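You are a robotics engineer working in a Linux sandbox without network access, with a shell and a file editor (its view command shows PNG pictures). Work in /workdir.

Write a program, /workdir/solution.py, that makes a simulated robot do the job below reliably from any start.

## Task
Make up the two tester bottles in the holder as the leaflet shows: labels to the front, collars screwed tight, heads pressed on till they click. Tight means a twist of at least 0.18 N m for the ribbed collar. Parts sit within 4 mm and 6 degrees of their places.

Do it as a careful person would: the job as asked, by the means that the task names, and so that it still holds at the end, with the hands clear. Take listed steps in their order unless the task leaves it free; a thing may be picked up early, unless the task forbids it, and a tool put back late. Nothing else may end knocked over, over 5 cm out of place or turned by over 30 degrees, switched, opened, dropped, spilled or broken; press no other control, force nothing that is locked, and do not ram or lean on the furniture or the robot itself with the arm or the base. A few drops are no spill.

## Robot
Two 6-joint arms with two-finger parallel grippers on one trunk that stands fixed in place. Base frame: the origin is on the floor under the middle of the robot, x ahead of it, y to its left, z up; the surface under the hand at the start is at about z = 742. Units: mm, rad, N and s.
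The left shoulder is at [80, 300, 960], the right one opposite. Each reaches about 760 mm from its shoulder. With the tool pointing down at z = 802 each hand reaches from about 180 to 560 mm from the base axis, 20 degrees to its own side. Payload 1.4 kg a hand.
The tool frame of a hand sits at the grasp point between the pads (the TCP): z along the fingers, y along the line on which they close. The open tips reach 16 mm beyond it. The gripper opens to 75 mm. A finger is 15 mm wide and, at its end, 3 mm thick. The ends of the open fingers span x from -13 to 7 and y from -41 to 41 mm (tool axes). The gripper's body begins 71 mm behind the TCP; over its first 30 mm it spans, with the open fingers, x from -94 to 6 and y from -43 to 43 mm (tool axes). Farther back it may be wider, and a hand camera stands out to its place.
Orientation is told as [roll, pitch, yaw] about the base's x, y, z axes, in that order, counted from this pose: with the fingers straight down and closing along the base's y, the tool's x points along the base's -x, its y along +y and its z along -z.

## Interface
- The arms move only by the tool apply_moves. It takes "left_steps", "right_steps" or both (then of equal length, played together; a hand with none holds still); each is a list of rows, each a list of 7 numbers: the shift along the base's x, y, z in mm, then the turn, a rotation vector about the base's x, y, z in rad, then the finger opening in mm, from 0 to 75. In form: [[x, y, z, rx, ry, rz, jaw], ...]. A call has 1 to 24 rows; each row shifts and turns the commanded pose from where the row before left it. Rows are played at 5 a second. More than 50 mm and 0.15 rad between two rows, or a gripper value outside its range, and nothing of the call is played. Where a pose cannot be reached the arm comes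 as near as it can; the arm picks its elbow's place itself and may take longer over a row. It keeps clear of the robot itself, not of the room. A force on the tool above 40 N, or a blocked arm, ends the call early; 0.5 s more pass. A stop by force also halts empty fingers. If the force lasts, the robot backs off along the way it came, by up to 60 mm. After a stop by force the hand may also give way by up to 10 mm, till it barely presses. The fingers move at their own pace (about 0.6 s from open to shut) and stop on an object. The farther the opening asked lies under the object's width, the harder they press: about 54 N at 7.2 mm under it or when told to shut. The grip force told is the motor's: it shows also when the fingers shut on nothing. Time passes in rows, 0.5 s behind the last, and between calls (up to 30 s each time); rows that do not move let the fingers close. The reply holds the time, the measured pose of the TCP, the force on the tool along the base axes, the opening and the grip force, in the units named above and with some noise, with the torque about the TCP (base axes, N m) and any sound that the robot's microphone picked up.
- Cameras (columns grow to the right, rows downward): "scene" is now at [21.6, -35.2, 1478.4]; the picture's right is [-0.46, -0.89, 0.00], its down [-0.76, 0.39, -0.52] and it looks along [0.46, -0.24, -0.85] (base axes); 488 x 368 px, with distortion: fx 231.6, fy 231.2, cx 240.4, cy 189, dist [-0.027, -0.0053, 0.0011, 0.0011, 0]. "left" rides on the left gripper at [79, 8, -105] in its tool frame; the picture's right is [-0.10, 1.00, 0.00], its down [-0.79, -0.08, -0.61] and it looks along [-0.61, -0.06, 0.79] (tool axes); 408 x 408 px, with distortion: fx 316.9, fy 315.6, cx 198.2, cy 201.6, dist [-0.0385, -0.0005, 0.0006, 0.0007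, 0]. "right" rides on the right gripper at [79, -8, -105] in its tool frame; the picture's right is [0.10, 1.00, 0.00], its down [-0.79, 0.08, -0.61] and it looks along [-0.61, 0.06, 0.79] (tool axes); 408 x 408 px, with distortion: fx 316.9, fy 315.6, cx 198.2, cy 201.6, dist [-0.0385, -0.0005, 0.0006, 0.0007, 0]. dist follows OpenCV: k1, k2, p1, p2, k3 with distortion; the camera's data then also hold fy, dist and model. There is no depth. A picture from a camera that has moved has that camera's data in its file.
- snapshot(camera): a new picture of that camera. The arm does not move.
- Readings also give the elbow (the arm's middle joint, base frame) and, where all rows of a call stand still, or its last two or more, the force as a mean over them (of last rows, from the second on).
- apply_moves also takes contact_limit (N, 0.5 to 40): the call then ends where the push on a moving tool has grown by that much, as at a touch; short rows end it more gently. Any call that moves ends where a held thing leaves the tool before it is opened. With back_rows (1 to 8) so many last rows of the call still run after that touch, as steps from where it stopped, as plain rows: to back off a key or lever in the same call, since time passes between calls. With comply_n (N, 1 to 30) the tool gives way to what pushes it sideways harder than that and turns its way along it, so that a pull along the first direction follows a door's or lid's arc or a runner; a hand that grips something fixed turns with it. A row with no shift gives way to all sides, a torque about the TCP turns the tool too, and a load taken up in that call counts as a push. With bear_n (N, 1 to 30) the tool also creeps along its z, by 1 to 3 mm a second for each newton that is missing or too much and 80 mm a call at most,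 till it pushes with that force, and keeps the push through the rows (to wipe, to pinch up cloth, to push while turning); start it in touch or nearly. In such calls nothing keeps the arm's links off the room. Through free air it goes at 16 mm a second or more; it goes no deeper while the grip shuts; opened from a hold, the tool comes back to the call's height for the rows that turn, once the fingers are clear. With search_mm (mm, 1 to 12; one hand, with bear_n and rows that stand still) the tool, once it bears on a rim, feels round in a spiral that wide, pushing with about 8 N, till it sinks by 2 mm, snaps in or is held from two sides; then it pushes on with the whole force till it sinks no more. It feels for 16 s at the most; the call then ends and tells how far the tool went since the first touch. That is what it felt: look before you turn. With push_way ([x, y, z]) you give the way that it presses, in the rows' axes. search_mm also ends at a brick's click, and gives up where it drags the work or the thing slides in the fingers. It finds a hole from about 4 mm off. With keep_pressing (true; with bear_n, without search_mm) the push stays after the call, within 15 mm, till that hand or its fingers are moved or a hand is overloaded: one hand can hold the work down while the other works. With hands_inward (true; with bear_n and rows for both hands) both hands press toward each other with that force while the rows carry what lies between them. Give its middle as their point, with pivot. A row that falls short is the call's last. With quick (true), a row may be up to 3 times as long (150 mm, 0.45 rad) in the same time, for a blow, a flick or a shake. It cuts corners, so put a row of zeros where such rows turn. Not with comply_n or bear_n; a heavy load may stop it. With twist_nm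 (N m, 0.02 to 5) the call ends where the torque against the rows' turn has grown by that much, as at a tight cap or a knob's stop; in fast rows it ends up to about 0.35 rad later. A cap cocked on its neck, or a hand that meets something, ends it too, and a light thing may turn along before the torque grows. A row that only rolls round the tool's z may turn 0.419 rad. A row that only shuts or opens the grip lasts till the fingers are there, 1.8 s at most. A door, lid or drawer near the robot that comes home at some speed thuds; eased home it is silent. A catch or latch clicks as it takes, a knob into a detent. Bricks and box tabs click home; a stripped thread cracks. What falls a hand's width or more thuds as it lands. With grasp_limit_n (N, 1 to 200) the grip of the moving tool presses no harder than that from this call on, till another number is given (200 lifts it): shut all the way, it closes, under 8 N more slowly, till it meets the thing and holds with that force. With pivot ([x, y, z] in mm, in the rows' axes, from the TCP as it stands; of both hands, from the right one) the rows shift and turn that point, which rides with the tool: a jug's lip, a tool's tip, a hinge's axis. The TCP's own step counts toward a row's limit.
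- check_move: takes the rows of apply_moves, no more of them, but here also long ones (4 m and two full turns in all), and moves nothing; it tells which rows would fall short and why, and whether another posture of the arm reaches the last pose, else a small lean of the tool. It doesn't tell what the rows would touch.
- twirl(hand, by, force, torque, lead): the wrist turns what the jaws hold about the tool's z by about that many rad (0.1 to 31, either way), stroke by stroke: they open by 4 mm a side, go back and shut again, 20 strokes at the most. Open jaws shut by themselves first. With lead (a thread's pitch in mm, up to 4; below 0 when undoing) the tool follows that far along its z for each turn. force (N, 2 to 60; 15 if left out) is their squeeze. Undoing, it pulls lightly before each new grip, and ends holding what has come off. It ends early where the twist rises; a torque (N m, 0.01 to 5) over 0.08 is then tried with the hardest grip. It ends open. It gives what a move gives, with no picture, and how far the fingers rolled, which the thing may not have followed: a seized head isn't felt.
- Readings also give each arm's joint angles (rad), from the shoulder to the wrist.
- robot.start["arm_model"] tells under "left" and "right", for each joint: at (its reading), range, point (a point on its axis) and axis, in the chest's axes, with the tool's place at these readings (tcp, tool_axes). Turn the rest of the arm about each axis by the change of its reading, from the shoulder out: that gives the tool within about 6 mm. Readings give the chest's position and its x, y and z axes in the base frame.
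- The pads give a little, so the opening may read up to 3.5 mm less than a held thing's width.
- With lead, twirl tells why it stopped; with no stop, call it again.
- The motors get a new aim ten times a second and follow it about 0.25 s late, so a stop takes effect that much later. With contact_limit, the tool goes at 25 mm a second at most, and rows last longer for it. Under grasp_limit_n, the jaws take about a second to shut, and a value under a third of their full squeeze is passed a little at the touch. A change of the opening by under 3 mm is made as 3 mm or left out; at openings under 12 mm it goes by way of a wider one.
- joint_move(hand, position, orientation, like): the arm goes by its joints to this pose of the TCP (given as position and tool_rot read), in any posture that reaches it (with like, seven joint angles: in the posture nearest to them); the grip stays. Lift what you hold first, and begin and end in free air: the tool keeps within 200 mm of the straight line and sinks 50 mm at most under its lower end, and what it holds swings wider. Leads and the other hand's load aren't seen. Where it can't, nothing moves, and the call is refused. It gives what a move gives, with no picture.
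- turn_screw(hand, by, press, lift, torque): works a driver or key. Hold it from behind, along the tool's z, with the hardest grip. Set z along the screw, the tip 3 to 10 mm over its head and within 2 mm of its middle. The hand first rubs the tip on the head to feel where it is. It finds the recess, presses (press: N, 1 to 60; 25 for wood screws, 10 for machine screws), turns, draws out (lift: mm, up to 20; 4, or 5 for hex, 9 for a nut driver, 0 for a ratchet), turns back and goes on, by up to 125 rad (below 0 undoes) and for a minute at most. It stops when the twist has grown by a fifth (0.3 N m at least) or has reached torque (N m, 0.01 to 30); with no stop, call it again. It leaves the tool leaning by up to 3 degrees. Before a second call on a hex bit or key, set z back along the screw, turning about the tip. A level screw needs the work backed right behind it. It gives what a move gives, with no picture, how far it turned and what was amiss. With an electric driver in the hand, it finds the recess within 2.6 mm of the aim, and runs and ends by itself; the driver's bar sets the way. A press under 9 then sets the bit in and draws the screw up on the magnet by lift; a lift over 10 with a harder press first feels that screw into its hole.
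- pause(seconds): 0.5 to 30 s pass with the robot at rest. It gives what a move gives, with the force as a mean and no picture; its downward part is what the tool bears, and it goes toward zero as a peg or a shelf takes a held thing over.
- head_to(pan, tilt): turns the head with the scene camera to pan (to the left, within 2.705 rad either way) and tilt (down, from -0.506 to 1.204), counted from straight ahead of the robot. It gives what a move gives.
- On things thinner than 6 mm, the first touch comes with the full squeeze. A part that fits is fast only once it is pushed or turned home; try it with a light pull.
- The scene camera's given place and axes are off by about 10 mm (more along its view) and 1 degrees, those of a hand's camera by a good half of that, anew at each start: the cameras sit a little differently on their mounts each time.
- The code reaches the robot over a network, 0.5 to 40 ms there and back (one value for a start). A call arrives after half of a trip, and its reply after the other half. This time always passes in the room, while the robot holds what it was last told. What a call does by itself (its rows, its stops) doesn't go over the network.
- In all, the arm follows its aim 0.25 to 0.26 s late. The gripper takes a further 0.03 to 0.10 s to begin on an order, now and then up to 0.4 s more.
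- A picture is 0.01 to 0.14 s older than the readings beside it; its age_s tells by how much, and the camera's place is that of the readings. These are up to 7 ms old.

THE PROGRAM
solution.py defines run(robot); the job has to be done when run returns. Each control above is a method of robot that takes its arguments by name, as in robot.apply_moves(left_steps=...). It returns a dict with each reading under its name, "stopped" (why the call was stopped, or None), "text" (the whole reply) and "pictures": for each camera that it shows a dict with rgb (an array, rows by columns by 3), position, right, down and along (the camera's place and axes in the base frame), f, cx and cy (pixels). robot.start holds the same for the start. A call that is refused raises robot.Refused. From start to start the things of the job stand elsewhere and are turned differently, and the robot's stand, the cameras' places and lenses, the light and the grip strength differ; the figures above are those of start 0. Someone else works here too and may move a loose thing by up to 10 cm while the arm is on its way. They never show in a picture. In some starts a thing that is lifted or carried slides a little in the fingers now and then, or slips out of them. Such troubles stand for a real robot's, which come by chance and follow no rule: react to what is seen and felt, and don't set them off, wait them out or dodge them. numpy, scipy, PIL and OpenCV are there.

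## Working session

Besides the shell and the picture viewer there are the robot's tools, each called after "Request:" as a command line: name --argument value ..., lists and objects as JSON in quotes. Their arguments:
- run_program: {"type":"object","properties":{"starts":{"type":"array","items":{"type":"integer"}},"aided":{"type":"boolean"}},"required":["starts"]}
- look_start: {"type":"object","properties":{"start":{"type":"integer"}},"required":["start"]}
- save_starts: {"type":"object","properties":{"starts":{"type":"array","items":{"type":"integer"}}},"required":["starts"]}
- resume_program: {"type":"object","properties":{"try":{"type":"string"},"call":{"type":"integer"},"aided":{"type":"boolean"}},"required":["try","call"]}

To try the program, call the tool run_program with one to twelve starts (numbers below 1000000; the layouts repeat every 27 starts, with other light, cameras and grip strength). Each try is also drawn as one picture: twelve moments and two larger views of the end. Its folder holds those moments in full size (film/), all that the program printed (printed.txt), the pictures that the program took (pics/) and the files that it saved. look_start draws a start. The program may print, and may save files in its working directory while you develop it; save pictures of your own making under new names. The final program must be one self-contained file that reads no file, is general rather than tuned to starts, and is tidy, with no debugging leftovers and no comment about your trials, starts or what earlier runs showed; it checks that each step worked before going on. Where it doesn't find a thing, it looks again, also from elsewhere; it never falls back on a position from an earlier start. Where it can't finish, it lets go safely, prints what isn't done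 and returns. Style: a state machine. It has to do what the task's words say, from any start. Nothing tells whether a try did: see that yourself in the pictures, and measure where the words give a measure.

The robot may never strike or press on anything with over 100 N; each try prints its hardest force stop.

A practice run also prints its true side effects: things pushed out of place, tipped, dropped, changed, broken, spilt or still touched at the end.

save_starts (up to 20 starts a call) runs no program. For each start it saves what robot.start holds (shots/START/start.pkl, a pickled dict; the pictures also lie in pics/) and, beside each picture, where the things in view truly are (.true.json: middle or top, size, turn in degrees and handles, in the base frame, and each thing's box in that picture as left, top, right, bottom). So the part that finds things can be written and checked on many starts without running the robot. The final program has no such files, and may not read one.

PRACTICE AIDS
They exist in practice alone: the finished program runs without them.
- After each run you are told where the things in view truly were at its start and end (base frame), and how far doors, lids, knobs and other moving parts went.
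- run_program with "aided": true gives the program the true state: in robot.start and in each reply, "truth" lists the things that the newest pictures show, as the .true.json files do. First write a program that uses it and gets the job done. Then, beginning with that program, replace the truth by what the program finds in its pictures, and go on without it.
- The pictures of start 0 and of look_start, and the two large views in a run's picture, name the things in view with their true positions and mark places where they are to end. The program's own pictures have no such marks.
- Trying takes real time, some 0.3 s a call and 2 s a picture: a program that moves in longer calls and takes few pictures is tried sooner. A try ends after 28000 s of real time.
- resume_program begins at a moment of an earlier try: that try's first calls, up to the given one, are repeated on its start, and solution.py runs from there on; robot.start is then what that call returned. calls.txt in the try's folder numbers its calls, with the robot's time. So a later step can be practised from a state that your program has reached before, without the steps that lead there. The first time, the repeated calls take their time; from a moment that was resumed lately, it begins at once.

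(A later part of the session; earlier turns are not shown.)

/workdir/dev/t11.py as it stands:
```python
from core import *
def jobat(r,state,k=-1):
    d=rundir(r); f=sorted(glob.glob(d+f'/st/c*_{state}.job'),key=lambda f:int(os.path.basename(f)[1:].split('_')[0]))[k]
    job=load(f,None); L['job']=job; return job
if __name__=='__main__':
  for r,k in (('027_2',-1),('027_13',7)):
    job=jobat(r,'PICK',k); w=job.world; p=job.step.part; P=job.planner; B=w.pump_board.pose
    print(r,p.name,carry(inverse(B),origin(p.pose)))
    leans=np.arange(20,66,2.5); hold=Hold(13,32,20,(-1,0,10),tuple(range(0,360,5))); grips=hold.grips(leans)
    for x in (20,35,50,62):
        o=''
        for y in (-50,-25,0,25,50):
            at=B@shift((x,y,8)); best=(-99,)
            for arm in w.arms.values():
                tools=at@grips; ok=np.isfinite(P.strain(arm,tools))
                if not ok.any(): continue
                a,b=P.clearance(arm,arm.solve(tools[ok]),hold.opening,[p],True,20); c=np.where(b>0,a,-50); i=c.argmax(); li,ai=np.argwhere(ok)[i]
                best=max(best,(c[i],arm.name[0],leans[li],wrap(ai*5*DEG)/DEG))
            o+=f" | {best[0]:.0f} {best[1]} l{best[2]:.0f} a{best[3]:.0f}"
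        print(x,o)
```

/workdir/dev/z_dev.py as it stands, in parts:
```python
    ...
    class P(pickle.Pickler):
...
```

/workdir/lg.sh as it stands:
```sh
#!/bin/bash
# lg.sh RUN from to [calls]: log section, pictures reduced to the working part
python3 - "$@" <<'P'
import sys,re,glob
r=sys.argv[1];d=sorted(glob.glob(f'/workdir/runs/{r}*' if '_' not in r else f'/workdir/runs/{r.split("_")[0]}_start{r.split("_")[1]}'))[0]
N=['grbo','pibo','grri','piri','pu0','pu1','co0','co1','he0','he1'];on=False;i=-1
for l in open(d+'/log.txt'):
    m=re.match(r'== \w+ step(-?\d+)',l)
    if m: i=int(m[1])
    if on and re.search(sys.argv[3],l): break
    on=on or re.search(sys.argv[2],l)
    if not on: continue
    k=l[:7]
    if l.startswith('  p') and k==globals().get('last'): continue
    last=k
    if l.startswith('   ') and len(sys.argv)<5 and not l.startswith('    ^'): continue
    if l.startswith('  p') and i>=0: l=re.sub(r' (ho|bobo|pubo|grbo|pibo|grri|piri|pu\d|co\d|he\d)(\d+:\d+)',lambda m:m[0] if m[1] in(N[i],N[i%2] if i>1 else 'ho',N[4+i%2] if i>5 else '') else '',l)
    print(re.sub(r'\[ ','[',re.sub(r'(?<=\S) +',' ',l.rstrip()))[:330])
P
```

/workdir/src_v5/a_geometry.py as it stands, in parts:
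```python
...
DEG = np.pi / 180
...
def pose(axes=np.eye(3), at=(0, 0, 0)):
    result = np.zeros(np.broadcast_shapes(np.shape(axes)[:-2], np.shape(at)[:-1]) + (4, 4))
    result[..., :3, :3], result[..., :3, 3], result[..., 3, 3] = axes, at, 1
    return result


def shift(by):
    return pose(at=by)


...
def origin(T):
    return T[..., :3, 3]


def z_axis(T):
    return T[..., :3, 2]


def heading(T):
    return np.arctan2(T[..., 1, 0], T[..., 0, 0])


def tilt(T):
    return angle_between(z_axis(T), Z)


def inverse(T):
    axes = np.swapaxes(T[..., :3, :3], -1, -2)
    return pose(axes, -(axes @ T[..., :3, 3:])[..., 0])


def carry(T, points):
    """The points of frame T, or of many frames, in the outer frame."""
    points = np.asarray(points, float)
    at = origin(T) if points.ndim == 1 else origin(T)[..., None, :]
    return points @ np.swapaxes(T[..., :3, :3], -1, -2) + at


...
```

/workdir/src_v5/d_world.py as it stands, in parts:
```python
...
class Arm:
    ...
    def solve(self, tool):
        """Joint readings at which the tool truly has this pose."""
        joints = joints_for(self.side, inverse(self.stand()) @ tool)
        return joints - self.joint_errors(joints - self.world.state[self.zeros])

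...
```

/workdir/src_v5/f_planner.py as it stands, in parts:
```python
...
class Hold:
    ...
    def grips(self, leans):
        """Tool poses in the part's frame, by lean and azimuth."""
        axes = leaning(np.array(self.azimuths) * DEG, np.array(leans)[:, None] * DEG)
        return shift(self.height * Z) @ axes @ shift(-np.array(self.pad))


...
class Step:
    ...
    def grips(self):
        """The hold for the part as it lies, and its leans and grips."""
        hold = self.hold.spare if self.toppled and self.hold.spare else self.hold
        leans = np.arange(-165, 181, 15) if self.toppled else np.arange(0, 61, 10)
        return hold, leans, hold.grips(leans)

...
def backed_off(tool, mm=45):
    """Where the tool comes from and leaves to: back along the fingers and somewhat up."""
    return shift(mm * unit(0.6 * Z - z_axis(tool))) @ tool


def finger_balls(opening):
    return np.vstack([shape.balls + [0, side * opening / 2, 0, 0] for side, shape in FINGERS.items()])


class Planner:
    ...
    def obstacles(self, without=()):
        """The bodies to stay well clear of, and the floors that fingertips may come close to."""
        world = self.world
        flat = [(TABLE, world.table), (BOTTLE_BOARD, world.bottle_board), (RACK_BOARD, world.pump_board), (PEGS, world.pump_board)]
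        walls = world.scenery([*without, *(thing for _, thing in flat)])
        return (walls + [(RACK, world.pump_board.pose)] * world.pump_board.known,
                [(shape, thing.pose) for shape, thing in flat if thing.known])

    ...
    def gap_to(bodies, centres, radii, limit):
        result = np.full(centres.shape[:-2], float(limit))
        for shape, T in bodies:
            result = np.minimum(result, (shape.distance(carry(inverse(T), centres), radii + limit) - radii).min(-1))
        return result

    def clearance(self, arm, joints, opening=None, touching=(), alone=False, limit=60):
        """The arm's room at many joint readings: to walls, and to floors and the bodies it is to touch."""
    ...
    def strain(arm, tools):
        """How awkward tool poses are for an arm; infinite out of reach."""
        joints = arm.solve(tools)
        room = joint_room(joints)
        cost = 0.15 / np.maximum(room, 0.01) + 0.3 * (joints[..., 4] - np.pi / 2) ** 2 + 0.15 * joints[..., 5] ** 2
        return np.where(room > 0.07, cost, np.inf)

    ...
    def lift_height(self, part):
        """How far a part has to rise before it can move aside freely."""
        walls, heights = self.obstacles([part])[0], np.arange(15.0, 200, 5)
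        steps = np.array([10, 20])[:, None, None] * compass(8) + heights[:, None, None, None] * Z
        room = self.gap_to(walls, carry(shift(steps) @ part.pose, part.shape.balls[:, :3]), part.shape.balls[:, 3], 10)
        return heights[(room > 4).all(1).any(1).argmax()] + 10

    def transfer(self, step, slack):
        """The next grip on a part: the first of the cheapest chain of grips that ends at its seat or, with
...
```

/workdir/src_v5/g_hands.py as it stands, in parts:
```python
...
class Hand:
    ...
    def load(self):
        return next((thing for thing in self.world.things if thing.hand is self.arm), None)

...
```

```bash
cd /workdir && cat src/d_world.py
```

```text
# --------------------------------------------------------------------------------------- world

BENCH_FRONT, BENCH_MIDDLE = 170.0, 450 * X
COLOURS = ("green", "pink")


class Thing:
    """Something on the bench. Its pose counts from the hand that holds it, or else from the room."""

    def __init__(self, world, name, shape):
        self.world, self.name, self.shape = world, name, shape
        self.slot = world.allot(np.zeros(6))
        self.nominal, self.hand, self.known = np.eye(4), None, False

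    @property
    def local(self):
        return self.nominal @ from_twist(self.world.state[self.slot])

    @property
    def pose(self):
        return self.hand.pose @ self.local if self.hand else self.local

    def bodies(self):
        return [(self.shape, self.pose)]

    def jacobian(self):
        result = self.hand.jacobian() if self.hand else np.zeros((6, len(self.world.state)))
        result[:, self.slot] = adjoint(self.pose)
        return result


class Arm:
    """An arm's readings and the errors that lie between them and its true pose."""
    PLAY = np.array([0.08, 0.08, 0.1, 0.14, 0.14, 0.2]) * DEG
    SAG_PER_NM = np.array([0, 0.02, 0.02, 0.33, 0.8, 0]) * DEG

    def __init__(self, world, name, start):
        self.world, self.name, self.side = world, name, 1 if name == "left" else -1
        self.zeros = world.allot(np.array([1, 1, 1, 2.5, 2.5, 2.5]) * DEG)
        self.sag = world.allot(np.array([0, 0.05, 0.08, 0.3, 0.5, 0]) * DEG)
        self.play = world.allot(self.PLAY)
        self.footing = world.allot(spread((0.4, 0.8, 0.4), 8))
        self.mount = world.allot(spread(0.35, (4, 4, 7)))
        self.foot = shift(SHOULDER_AXIS * [1, self.side, 1])
        self.joints = None
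        self.take_readings(start)
        self.read_mount = inverse(self.read_pose) @ Picture(name, start["pictures"][name]).read_pose

    def take_readings(self, reply):
        axes = Rotation.from_euler("xyz", reply[self.name + "_tool_rot"]).as_matrix()
        self.gap = reply[self.name + "_finger_gap"]
        self.move_to(pose(axes, reply[self.name + "_position"]) @ POINTING_DOWN)

    def move_to(self, read_pose):
        joints = joints_for(self.side, read_pose)
        if self.joints is not None:
            travel = np.abs(joints - self.joints)
            self.world.fade(self.play, self.PLAY, np.exp(-(travel + 0.3 * travel.max()) / 0.15 - 0.004))
        self.read_pose, self.joints = read_pose, joints

    def joint_errors(self, joints):
        state = self.world.state
        return state[self.zeros] + state[self.play] + (self.SAG_PER_NM + state[self.sag]) * gravity_torques(self.side, joints)

    def stand(self):
        return self.foot @ from_twist(self.world.state[self.footing]) @ inverse(self.foot)

    def frames(self, joints):
        """True frames of the links and the tool at these joint readings."""
        stand = self.stand()
        return [stand @ frame for frame in link_frames(self.side, joints + self.joint_errors(joints))]

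    def solve(self, tool):
        """Joint readings at which the tool truly has this pose."""
        joints = joints_for(self.side, inverse(self.stand()) @ tool)
        return joints - self.joint_errors(joints - self.world.state[self.zeros])

    @property
    def pose(self):
        return self.frames(self.joints)[-1]

    def bearing(self, point):
        x, y, _ = point - origin(self.foot)
        return np.arctan2(y, x)

    @property
    def camera_mount(self):
        return self.read_mount @ from_twist(self.world.state[self.mount])

    def bodies(self):
        """The fingers, whose outline the arm's own camera is set by."""
        tool = self.pose
        return [(shape, tool @ shift(side * self.gap / 2 * Y)) for side, shape in FINGERS.items()]

    def bulk(self):
        frames = self.frames(self.joints)
        return self.bodies() + [(PALM, frames[-1]), (HAND_CAMERA, frames[-1]), *zip(LINKS, frames[1:])]

    def joint_twists(self):
        frames = self.frames(self.joints)
        axes = (-self.side * Z, Y, Y, Y, -self.side * X, -self.side * Z)
        return np.column_stack([adjoint(frame)[:, :3] @ axis for frame, axis in zip(frames[:5] + frames[4:5], axes)])

    def jacobian(self):
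        by_joint = self.joint_twists()
        result = np.zeros((6, len(self.world.state)))
        result[:, self.zeros] = result[:, self.play] = by_joint
        result[:, self.sag] = by_joint * gravity_torques(self.side, self.joints)
        result[:, self.footing] = adjoint(self.foot)
        return result


@dataclass
class Match:
    """How many edge points of a thing were due in a picture, and what share of them was there."""
    due: int = 0
    share: float = 0.0

    @property
    def sure(self):
        return self.due >= 15 and self.share >= 0.66

    @property
    def good(self):
        return self.due >= 10 and self.share >= 0.55

    @property
    def bad(self):
        return self.due >= 10 and self.share < 0.4


class World:
    """Kalman filter over the errors of arms and cameras and the poses of the things."""

    def __init__(self, start):
        self.state, self.covariance = np.zeros(0), np.zeros((0, 0))
        self.random = np.random.default_rng(0)
        self.arms = {name: Arm(self, name, start) for name in ("left", "right")}
        self.head_mount = self.allot(spread(0.9, (7, 7, 12)))
        self.things = []
        self.table = self.add("table", TABLE)
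        self.holder = self.add("holder", HOLDER)
        self.bottle_board = self.add("bottle board", BOTTLE_BOARD)
        self.pump_board = self.add("pump board", PUMP_BOARD)
        self.floor_heights = {self.holder: PLATE_TOP, self.bottle_board: BOARD_TOP, self.pump_board: BOARD_TOP}
        self.bottles = [self.add(colour + " bottle", bottle_shape(colour)) for colour in COLOURS]
        self.rings = [self.add(colour + " ring", ring_shape(colour)) for colour in COLOURS]
        self.pumps, self.collars, self.heads = ([self.add(name, shape) for _ in COLOURS] for name, shape in
                                                (("pump", PUMP), ("collar", COLLAR), ("head", HEAD)))
        self.put(self.table, shift(742 * Z), spread(0, (0, 0, 8)))

    def allot(self, deviations):
        first = len(self.state)
        self.state = np.pad(self.state, (0, len(deviations)))
        self.covariance = np.diag(np.concatenate([np.diag(self.covariance), deviations ** 2]))
        return slice(first, len(self.state))

    def add(self, name, shape):
        self.things.append(Thing(self, name, shape))
        return self.things[-1]

    def other(self, arm):
        return self.arms["right" if arm.side > 0 else "left"]

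    def stack_on(self, base):
        """A base with the parts that stand in line with it."""
        return [thing for thing in self.things if thing.known and not thing.hand
                and np.linalg.norm((origin(thing.pose) - origin(base.pose))[:2]) < 15]

    def remember(self):
        return self.state.copy(), self.covariance.copy(), [(t.nominal, t.hand, t.known) for t in self.things]

    def recall(self, memory):
        self.state, self.covariance = memory[0].copy(), memory[1].copy()
        for thing, kept in zip(self.things, memory[2]):
            thing.nominal, thing.hand, thing.known = kept

    def fade(self, slot, deviations, kept):
        self.state[slot] *= kept
        self.covariance[slot] *= kept[:, None]
        self.covariance[:, slot] *= kept
        self.covariance[slot, slot] += np.diag(deviations ** 2 * (1 - kept ** 2))

    def loosen(self, thing, deviations, frame=None):
        """Admits that a thing may have moved by so much, along and about the axes of a frame."""
        into = np.eye(6) if frame is None else adjoint(inverse(thing.pose) @ frame)
        self.covariance[thing.slot, thing.slot] += into * deviations ** 2 @ into.T

    def jostle(self, things, deviations, frame):
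        """Admits that some things may have moved together."""
        into = np.zeros((len(self.state), 6))
        for thing in things:
            into[thing.slot] = adjoint(inverse(thing.pose) @ frame)
        self.covariance = self.covariance + into * deviations ** 2 @ into.T

    def put(self, thing, at, deviations, beside=None, hand=None, frame=None):
        """Takes a thing to be at a pose, known that well from another thing or arm, or from the room."""
        follows = beside.jacobian() if beside else np.zeros((6, len(self.state)))
        change = np.eye(len(self.state))
        change[thing.slot] = adjoint(inverse(at)) @ (follows - hand.jacobian() if hand else follows)
        self.covariance = change @ self.covariance @ change.T
        self.state[thing.slot] = 0
        thing.nominal, thing.hand, thing.known = inverse(hand.pose) @ at if hand else at, hand, True
        self.loosen(thing, deviations, frame)

    def lose(self, thing, near=None):
        """Takes a thing to be missing; its pose only tells where to begin the search."""
        self.put(thing, thing.pose if near is None else near, spread(0, 0))
        thing.known = False

    def on_bench(self, spots):
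        """Whether spots lie on the clear part of the bench, between the robot and the leaflet."""
        behind = (spots - origin(self.holder.pose)[:2]) @ self.holder.pose[:2, 0] * self.holder.known
        return (spots[..., 0] > BENCH_FRONT) & (behind < BACKDROP.corners[:, 0].min() - 20)

    @staticmethod
    def edge_of(fixture, points):
        """How far points lie outside a fixture's nearest side, and which way that side faces."""
        sides = fixture.shape.box[[0, 1, 3, 4]] @ inverse(fixture.pose)
        beyond = points @ sides[:, :3].T + sides[:, 3]
        return beyond.max(-1), sides[beyond.argmax(-1), :3]

    def riders(self, fixture):
        """The parts that stand on a fixture or hang in it."""
        return [thing for thing in self.things if fixture.known and fixture in self.floor_heights and thing.known
                and len(thing.shape.balls) and not thing.hand and self.edge_of(fixture, origin(thing.pose))[0] < 0]

    def stands_loose(self, thing):
        """Whether a thing rests on the table or on a board, and not in a seat or a hand."""
        return not thing.hand and carry(thing.pose, thing.shape.corners)[:, 2].min() < origin(self.table.pose)[2] + BOARD_TOP + 2

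    def is_sunk(self, thing):
        """Whether a thing's pose is impossible because it lies well inside a fixture."""
        centres, radii = carry(thing.pose, thing.shape.balls[:, :3]), thing.shape.balls[:, 3]
        return any(fixture.known and np.any(fixture.shape.distance(carry(inverse(fixture.pose), centres)) < radii - 6)
                   for fixture in self.floor_heights)

    def resting(self, shape, attitudes, spots, headings):
        """Poses of a shape that lies in these attitudes with its middle over these spots: on the table,
        on a fixture, or propped on a fixture's edge."""
        ground = np.column_stack([spots, np.full(len(spots), origin(self.table.pose)[2])])
        poses = shift(ground) @ turn(Z, headings) @ attitudes
        radius = shape.corners[:, 1].max()
        for fixture, height in self.floor_heights.items():
            if fixture.known and len(shape.balls):
                beyond, outward = self.edge_of(fixture, ground)
                propped = (0 < beyond) & (beyond < radius) & (tilt(poses) < 0.1) & shape.round
                slope = propped * np.arctan(height / (0.9 * radius + np.abs(beyond)))
                rise = np.where(beyond <= 0, height, radius * np.sin(slope))
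                poses = stepped(poses, np.hstack([np.cross(Z, outward) * slope[:, None], np.outer(rise, Z)]))
        return poses

    def set_down(self, thing, at, mm):
        """Takes a thing to rest about there; only upright and away from the fixtures' edges it is surely level."""
        length = np.ptp(thing.shape.corners, axis=0).max()
        propped = length < 60 and any(fixture.known and -7 < self.edge_of(fixture, origin(at))[0] < 25 for fixture in self.floor_heights)
        sway, rise = (min(10, 500 / length), 3) if propped or tilt(at) > 0.02 else (0.1, 0.15)
        self.put(thing, at, spread((sway, sway, 20), (mm, mm, rise)), self.table, frame=shift(carry(at, thing.shape.middle)))

    def relative(self, thing, other, frame):
        return adjoint(inverse(frame)) @ (thing.jacobian() - other.jacobian())

    def doubt(self, thing, other, frame):
        """Standard deviations of a thing's pose against another, as a twist in a frame."""
        rows = self.relative(thing, other, frame)
        return np.sqrt(np.maximum(np.diag(rows @ self.covariance @ rows.T), 0))

    def tie(self, thing, other, at, deviations, frame=None):
        """Uses the knowledge that another thing keeps this one so near to a pose."""
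        frame = at if frame is None else frame
        rows = self.relative(thing, other, frame)
        error = to_twist(inverse(frame) @ at @ inverse(thing.pose) @ frame)
        gain = self.covariance @ rows.T @ np.linalg.inv(rows @ self.covariance @ rows.T + np.diag(deviations ** 2))
        self.state = self.state + gain @ error
        self.covariance = self.covariance - gain @ rows @ self.covariance

    def camera_pose(self, picture):
        if picture.camera in self.arms:
            return self.arms[picture.camera].pose @ self.arms[picture.camera].camera_mount
        return picture.read_pose @ from_twist(self.state[self.head_mount])

    def camera_jacobian(self, picture):
        arm = self.arms.get(picture.camera)
        result = arm.jacobian() if arm else np.zeros((6, len(self.state)))
        result[:, arm.mount if arm else self.head_mount] = adjoint(self.camera_pose(picture))
        return result

    def scenery(self, without=()):
        bodies = [(thing.shape, thing.pose) for thing in self.things if thing.known and thing not in without]
        return bodies + [(BACKDROP, self.holder.pose)] * self.holder.known

    def in_sight(self, camera, without=()):
        """All bodies that may show in a camera's pictures."""
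        return self.scenery(without) + [body for arm in self.arms.values() for body in arm.bulk()
                                        if arm.name != camera or body[0] is not HAND_CAMERA]

    def outline(self, picture, subjects):
        """The subjects' outline, the subject of each of its points, and how the state moves the points."""
        bodies = [(index, body) for index, subject in enumerate(subjects) for body in subject.bodies()]
        outline = Outline(picture, self.camera_pose(picture), [body for _, body in bodies], self.in_sight(picture.camera),
                          [carry(arm.pose, (-15, 0, -18)) for arm in self.arms.values() if arm not in subjects])
        subject_of = np.array([index for index, _ in bodies])[outline.owner]
        camera = self.camera_jacobian(picture)
        motion = np.zeros((len(outline), 2, len(self.state)))
        for index, subject in enumerate(subjects):
            motion[subject_of == index] = outline.by_twist[subject_of == index] @ (subject.jacobian() - camera)
        return outline, subject_of, motion

    def seek(self, picture, subjects):
        """Moves the state, within its doubt, to where the subjects roughly match the picture."""
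        outline, subject_of, motion = self.outline(picture, subjects)
        share = np.minimum(1, 90 / np.bincount(subject_of, minlength=1).clip(1))[subject_of]
        rows = np.flatnonzero(self.random.random(len(outline)) < share)
        if len(rows) < 8:
            return
        values, vectors = np.linalg.eigh(self.covariance)
        root = vectors * np.sqrt(np.maximum(values, 0))
        moves, sizes, ways = np.linalg.svd(motion[rows].reshape(2 * len(rows), -1) @ root, full_matrices=False)
        moves, ways = (moves * sizes)[:, :12], ways[:12]
        pixels = np.percentile(np.abs(moves), 95, axis=0)
        if pixels[0] < 1:
            return
        trials = self.random.normal(size=(1200, 12)) * 1.3 * (pixels > 0.5)
        for _ in range(7):
            trials[0] = trials.mean(0)
            width = np.max(trials.std(0) * pixels)
            placed = outline.pixel[rows] + (trials @ moves.T).reshape(len(trials), -1, 2)
            scores = outline.rough_match(rows, placed, np.clip(width / 3, 0.8, 5)).sum(1) - 0.5 * np.sum(trials ** 2, 1)
            best = trials[np.argsort(-scores)[:16]]
            if width < 1:
                break
            scatter = 0.45 * best.std(0) + 0.15 * trials.std(0)
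            trials = best[self.random.integers(16, size=400) ** 2 // 16] + self.random.normal(size=(400, 12)) * scatter
        self.state = self.state + root @ (best[:4].mean(0) @ ways)

    def refine(self, picture, subjects, prior, width):
        """One robust step of the iterated update. Gives the pictures's information and the matches."""
        outline, subject_of, motion = self.outline(picture, subjects)
        size = len(self.state)
        if not len(outline):
            return np.zeros((size, size)), [Match() for _ in subjects]
        offsets, merits = outline.crossings(width)
        member = subject_of[:, None] == np.arange(len(subjects))
        swelling = member * outline.outward[:, None]
        rows = np.hstack([np.einsum("ni,nij->nj", outline.normal, motion), swelling])
        covariance = np.pad(self.covariance, (0, len(subjects)))
        covariance[size:, size:] = np.eye(len(subjects)) * 0.2 ** 2
        variance = (0.25 ** 2 + (0.15 * picture.focal[0] / outline.reach) ** 2) * (2 + member.sum(0) / 25)[subject_of]
        change = np.pad(self.state - prior, (0, len(subjects)))
        offsets = offsets + (rows @ change)[:, None]
        each = np.arange(len(outline))
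        for tolerance in np.geomspace(width / 2, 0.6, 5):
            misses = offsets - (rows @ change)[:, None]
            slack = np.hypot(tolerance, 0.25 * picture.focal[0] / outline.reach)
            votes = merits / (1 + (misses / slack[:, None]) ** 2 / 2) ** 2
            pick = votes.argmax(1)
            weighted = rows.T * (votes[each, pick] / variance)
            information = weighted @ rows
            change = covariance @ np.linalg.solve(np.eye(len(change)) + information @ covariance,
                                                  weighted @ offsets[each, pick])
        self.state = prior + change[:size]
        found = np.minimum(votes[each, pick] / 0.4, 1)
        own = information[size:, size:] + np.linalg.inv(covariance[size:, size:])
        information = information[:size, :size] - information[:size, size:] @ np.linalg.solve(own, information[size:, :size])
        return information, [Match(int(m.sum()), float(found[m].sum() / max(m.sum(), 1))) for m in member.T]

    def observe(self, picture, subjects, seek=True):
        """Updates the filter from a picture of things or own fingers, leaving out those that don't match."""
        prior, matches = self.state, {}
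        while subjects:
            if seek:
                self.seek(picture, subjects)
            for width in (5, 3, 3) if seek else (7, 5, 3, 3):
                information, found = self.refine(picture, subjects, prior, width)
            matches.update(zip(subjects, found))
            doubtful = [s for s in subjects if matches[s].due and not matches[s].good]
            if not doubtful:
                updated = self.covariance @ np.linalg.inv(np.eye(len(prior)) + information @ self.covariance)
                self.covariance = (updated + updated.T) / 2
                break
            self.state = prior
            subjects = [s for s in subjects if matches[s].good]
        return matches
```

```bash
cd /workdir/dev && ./../lg.sh 035_56 'step8' 'XXXX' | grep -v '^  p' | head -50; cat ../runs/035_start56/printed.txt | head; ls ../runs/035_start56/st/*PICK* | tail -12
```

```text
== PICK step8 head call540 cpu77
== CHOOSE step8 head call550 cpu92
== CARRY step8 head call551 cpu92
== PRESS step8 head call556 cpu94
== RELEASE step8 head call567 cpu96
== CHECK step8 head call569 cpu96
== CHOOSE step8 head call571 cpu97
== PICK step9 head call572 cpu97
== RAKE step9 head call572 cpu104
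== LOCATE step9 head call584 cpu115
  find he0 True [360.4 -377.3 760.3] h155 t25 ([377.0, -383.0, 762.0], 70.0, 24)
== PICK step9 head call587 cpu117
== RAKE step9 head call587 cpu123
!! Trouble it can't be got at
== RECOVER step9 head call587 cpu123
== CHOOSE step9 head call590 cpu123
== PICK step9 head call591 cpu123
== RAKE step9 head call591 cpu129
!! Trouble it can't be got at
== RECOVER step9 head call591 cpu129
== CHOOSE step9 head call593 cpu129
== PICK step9 head call594 cpu130
== RAKE step9 head call594 cpu136
!! Trouble it can't be got at
== RECOVER step9 head call594 cpu136
== CHOOSE step9 head call596 cpu136
== PICK step9 head call597 cpu136
== RAKE step9 head call597 cpu142
!! Trouble it can't be got at
== RECOVER step9 head call597 cpu142
== CHOOSE step9 head call599 cpu142
== PICK step9 head call600 cpu142
== RAKE step9 head call600 cpu148
!! Trouble it can't be got at
== RECOVER step9 head call600 cpu148
== CHOOSE step9 head call602 cpu148
== PICK step9 head call603 cpu149
== RAKE step9 head call603 cpu155
!! Trouble it can't be got at
== RECOVER step9 head call603 cpu155
== CHOOSE step9 head call605 cpu155
== PICK step9 head call606 cpu155
== RAKE step9 head call606 cpu161
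!! Trouble it can't be got at
== RECOVER step9 head call606 cpu161
== CHOOSE step9 head call608 cpu161
== PICK step9 head call609 cpu161
== RAKE step9 head call609 cpu168
!! Trouble it can't be got at
== RECOVER step9 head call609 cpu168
head for the pink bottle: it can't be got at
head for the pink bottle: it can't be got at
head for the pink bottle: it can't be got at
head for the pink bottle: it can't be got at
head for the pink bottle: it can't be got at
head for the pink bottle: it can't be got at
head for the pink bottle: it can't be got at
head for the pink bottle: it can't be got at
head for the pink bottle: it can't be got at
Not done: head for the pink bottle
../runs/035_start56/st/c540_PICK.job
../runs/035_start56/st/c572_PICK.job
../runs/035_start56/st/c587_PICK.job
../runs/035_start56/st/c591_PICK.job
../runs/035_start56/st/c594_PICK.job
../runs/035_start56/st/c597_PICK.job
../runs/035_start56/st/c600_PICK.job
../runs/035_start56/st/c603_PICK.job
../runs/035_start56/st/c606_PICK.job
../runs/035_start56/st/c609_PICK.job
../runs/035_start56/st/c612_PICK.job
../runs/035_start56/st/c69_PICK.job
```

View /workdir/runs/035_start56/film.png

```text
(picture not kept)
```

```bash
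cd /workdir/dev && cat > t20.py <<'E'
from t14 import *
job=load('/workdir/runs/035_start56/st/c572_PICK.job',None);L['job']=job
w=job.world; st=job.step; p=st.part; P=job.planner; B=w.pump_board.pose
print(carry(inverse(B),origin(p.pose)),z_axis(inverse(B)@p.pose),heading(inverse(B)@p.pose)/DEG,tilt(p.pose)/DEG,'lift',P.lift_height(p))
hold=st.hold; leans=np.arange(-30,91,10); grips=hold.grips(leans); arm=w.arms['right']
for li,l in enumerate(leans):
    o=f'{l:4d} '
    for ai,a in enumerate(hold.azimuths):
        T=p.pose@grips[li,ai]
        s=P.strain(arm,T)
        if not np.isfinite(s): continue
        rise=P.lift_height(p)
        ways=np.stack([backed_off(T,20),backed_off(T),*(shift(h*Z)@T for h in np.linspace(0,rise,3))])
        wa,fl=P.clearance(arm,arm.solve(ways),hold.opening,[p],True,20)
        shut=finger_balls(hold.width); f2=P.gap_to(P.obstacles()[1],carry(T,shut[:,:3]),shut[:,3],20)
        o+=f'| a{a} s{P.strain(arm,ways).max():.1f} w{wa.min():.0f} f{fl.min():.1f}/{f2:.1f} '
    print(o)
print(P.transfer(st,16))
E
python3 t20.py; grep -n 'find he' ../runs/035_start56/log.txt | head; grep -n 'find he' ../runs/032_start29/log.txt | head -5
```

```text
[-46.72 -37.27  10.52] [0.33 0.   0.94] 177.95147269811858 19.38504618474377 lift 25.0
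 -30 
 -20 
 -10 | a160 sinf w-32 f1.8/-2.1 | a170 sinf w-29 f2.3/-2.0 | a180 sinf w-28 f2.4/-1.2 | a190 sinf w-28 f2.6/-0.4 | a200 sinf w-31 f2.6/0.4 
   0 | a160 s0.5 w-38 f1.7/-2.6 | a170 s0.5 w-37 f2.1/-1.9 | a180 s0.5 w-37 f2.6/-1.1 | a190 s0.5 w-37 f3.0/-0.1 | a200 s0.5 w-38 f3.0/0.7 
  10 | a160 s0.3 w-29 f1.9/-2.9 | a170 s0.3 w-30 f1.9/-2.2 | a180 s0.3 w-30 f2.6/-1.4 | a190 s0.3 w-30 f2.6/-0.7 | a200 s0.3 w-30 f2.6/0.8 
  20 | a160 s0.2 w-18 f1.8/-3.2 | a170 s0.2 w-19 f2.0/-2.3 | a180 s0.2 w-19 f2.4/-1.6 | a190 s0.2 w-15 f3.3/-0.8 | a200 s0.2 w-15 f3.4/0.0 
  30 | a160 s0.2 w-15 f1.5/-3.9 | a170 s0.2 w-11 f2.1/-3.1 | a180 s0.2 w-12 f2.4/-1.5 | a190 s0.2 w-14 f3.4/-0.6 | a200 s0.2 w-14 f3.0/0.2 
  40 | a160 s0.2 w-3 f1.7/-4.3 | a170 s0.2 w1 f1.8/-3.6 | a180 s0.2 w4 f2.6/-2.8 | a190 s0.2 w-1 f3.2/-0.8 | a200 s0.2 w-3 f2.9/0.6 
  50 | a160 s0.3 w9 f2.1/-2.8 | a170 s0.3 w14 f1.8/-3.7 | a180 s0.3 w20 f2.4/-3.0 | a190 s0.3 w16 f3.1/-2.2 | a200 s0.3 w11 f3.1/-0.2 
  60 | a160 s0.5 w20 f2.3/-1.2 | a170 s0.5 w-8 f2.2/-3.5 | a180 s0.5 w-11 f2.4/-2.9 | a190 s0.5 w-5 f3.0/-2.1 | a200 s0.5 w-1 f3.0/-1.3 
  70 | a160 s0.8 w-11 f2.6/-1.3 | a170 s1.1 w-25 f2.2/-1.9 | a180 s1.2 w-25 f2.6/-2.5 | a190 s0.9 w-21 f2.9/-1.7 | a200 s0.7 w-11 f2.9/-0.9 
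  80 | a160 sinf w-4 f-20.6/-1.2 | a190 sinf w-17 f-17.8/-1.0 | a200 s1.6 w-16 f-19.5/-0.2 
  90 
None
47:  find he0 True [ 360.5 -380.6  752.8] h168 t20 ([375.0, -382.0, 762.0], 78.0, 19)
48:  find he1 True [ 358.5 -416.8  752.3] h-11 t0 ([346.0, -414.0, 764.0], -100.0, 0)
756:  find he0 True [ 360.4 -377.3  760.3] h155 t25 ([377.0, -383.0, 762.0], 70.0, 24)
43:  find he0 True [ 370.3 -377.2  753.7] h168 t20 ([375.0, -382.0, 764.0], 78.0, 19)
44:  find he1 False [ 422.  -348.6  744.6] h-10 t0 ([375.0, -382.0, 764.0], 78.0, 19)
48:  find he1 True [ 369.3 -413.7  753.4] h-10 t0 ([346.0, -414.0, 766.0], -100.0, 0)
```

```bash
cd /workdir && sed -n 1,125p src/a_geometry.py; cat ed.py
```

```text
"""Makes up the two tester bottles: bottles, neck rings, pumps, collars, heads.

The arms' readings are some millimetres and degrees off, so one Kalman filter (World) holds the
errors of both arms and all cameras together with the pose of every thing. Each picture updates
it by matching the edges of the things' known shapes. Planner finds grips and free paths in that
world, and Job is the state machine that works through the leaflet and checks every step.
Units: mm, rad, N. Poses are 4 x 4 matrices, twists are (turn, shift).
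"""
import collections
import contextlib
import functools
import itertools
from dataclasses import dataclass, replace
from enum import Enum, auto

import cv2
import numpy as np
from scipy.sparse.csgraph import dijkstra
from scipy.spatial import ConvexHull
from scipy.spatial.transform import Rotation

# ------------------------------------------------------------------------------------ geometry

DEG = np.pi / 180
X, Y, Z = np.eye(3)


def unit(v):
    return v / (np.linalg.norm(v, axis=-1, keepdims=True) + 1e-12)


def wrap(angle):
    return (angle + np.pi) % (2 * np.pi) - np.pi


def angle_between(a, b):
    return np.arccos(np.clip(np.sum(unit(a) * unit(b), -1), -1, 1))


def pose(axes=np.eye(3), at=(0, 0, 0)):
    result = np.zeros(np.broadcast_shapes(np.shape(axes)[:-2], np.shape(at)[:-1]) + (4, 4))
    result[..., :3, :3], result[..., :3, 3], result[..., 3, 3] = axes, at, 1
    return result


def shift(by):
    return pose(at=by)


def turn(axis, angle):
    """Pose, or poses for many angles, turned about a unit axis through the origin."""
    k, angle = np.cross(np.eye(3), axis), np.asarray(angle, float)[..., None, None]
    return pose(np.eye(3) + np.sin(angle) * k + (1 - np.cos(angle)) * (k @ k))


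def turn_about(point, axis, angle):
    return shift(point) @ turn(axis, angle) @ shift(-point)


def origin(T):
    return T[..., :3, 3]


def z_axis(T):
    return T[..., :3, 2]


def heading(T):
    return np.arctan2(T[..., 1, 0], T[..., 0, 0])


def tilt(T):
    return angle_between(z_axis(T), Z)


def inverse(T):
    axes = np.swapaxes(T[..., :3, :3], -1, -2)
    return pose(axes, -(axes @ T[..., :3, 3:])[..., 0])


def carry(T, points):
    """The points of frame T, or of many frames, in the outer frame."""
    points = np.asarray(points, float)
    at = origin(T) if points.ndim == 1 else origin(T)[..., None, :]
    return points @ np.swapaxes(T[..., :3, :3], -1, -2) + at


def from_twist(twist):
    return pose(Rotation.from_rotvec(twist[..., :3]).as_matrix(), twist[..., 3:])


def to_twist(T):
    return np.concatenate([Rotation.from_matrix(T[..., :3, :3]).as_rotvec(), origin(T)], -1)


def step_between(start, end):
    """Turn and shift from one pose to another, both along the outer axes."""
    return np.concatenate([to_twist(end @ inverse(start))[..., :3], origin(end) - origin(start)], -1)


def stepped(start, step):
    return pose((from_twist(step) @ start)[..., :3, :3], origin(start) + step[..., 3:])


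def aligned(T, direction, about=None):
    """T, turned the shortest way about a point so that its z runs along the direction."""
    axis = unit(np.cross(z_axis(T), direction) + 1e-9 * T[:3, 0])
    return turn_about(origin(T) if about is None else about, axis, angle_between(z_axis(T), direction)) @ T


def adjoint(T):
    """Maps a small twist in frame T to the twist about the outer origin."""
    axes = T[:3, :3]
    return np.block([[axes, np.zeros((3, 3))], [np.cross(origin(T), axes.T).T, axes]])


def spread(degrees, mm):
    """Standard deviations of a twist."""
    return np.concatenate([np.ones(3) * degrees * DEG, np.ones(3) * mm])


# ---------------------------------------------------------------------------------- kinematics

POINTING_DOWN = pose(np.diag([-1.0, 1.0, -1.0]))
SHOULDER_AXIS, SHOULDER_OFFSET = np.array([60.0, 300.0, 960.0]), 20.0
def sub(p,*pairs):
    p='/workdir/'+p;s=open(p).read()
    for a,b in zip(pairs[::2],pairs[1::2]):
        assert a in s,(p,a);s=s.replace(a,b)
    open(p,'w').write(s)
def cut(p,a,b,new):
    p='/workdir/'+p;s=open(p).read();i=s.index(a);j=s.index(b,i) if b else len(s);open(p,'w').write(s[:i]+new+s[j:])
```

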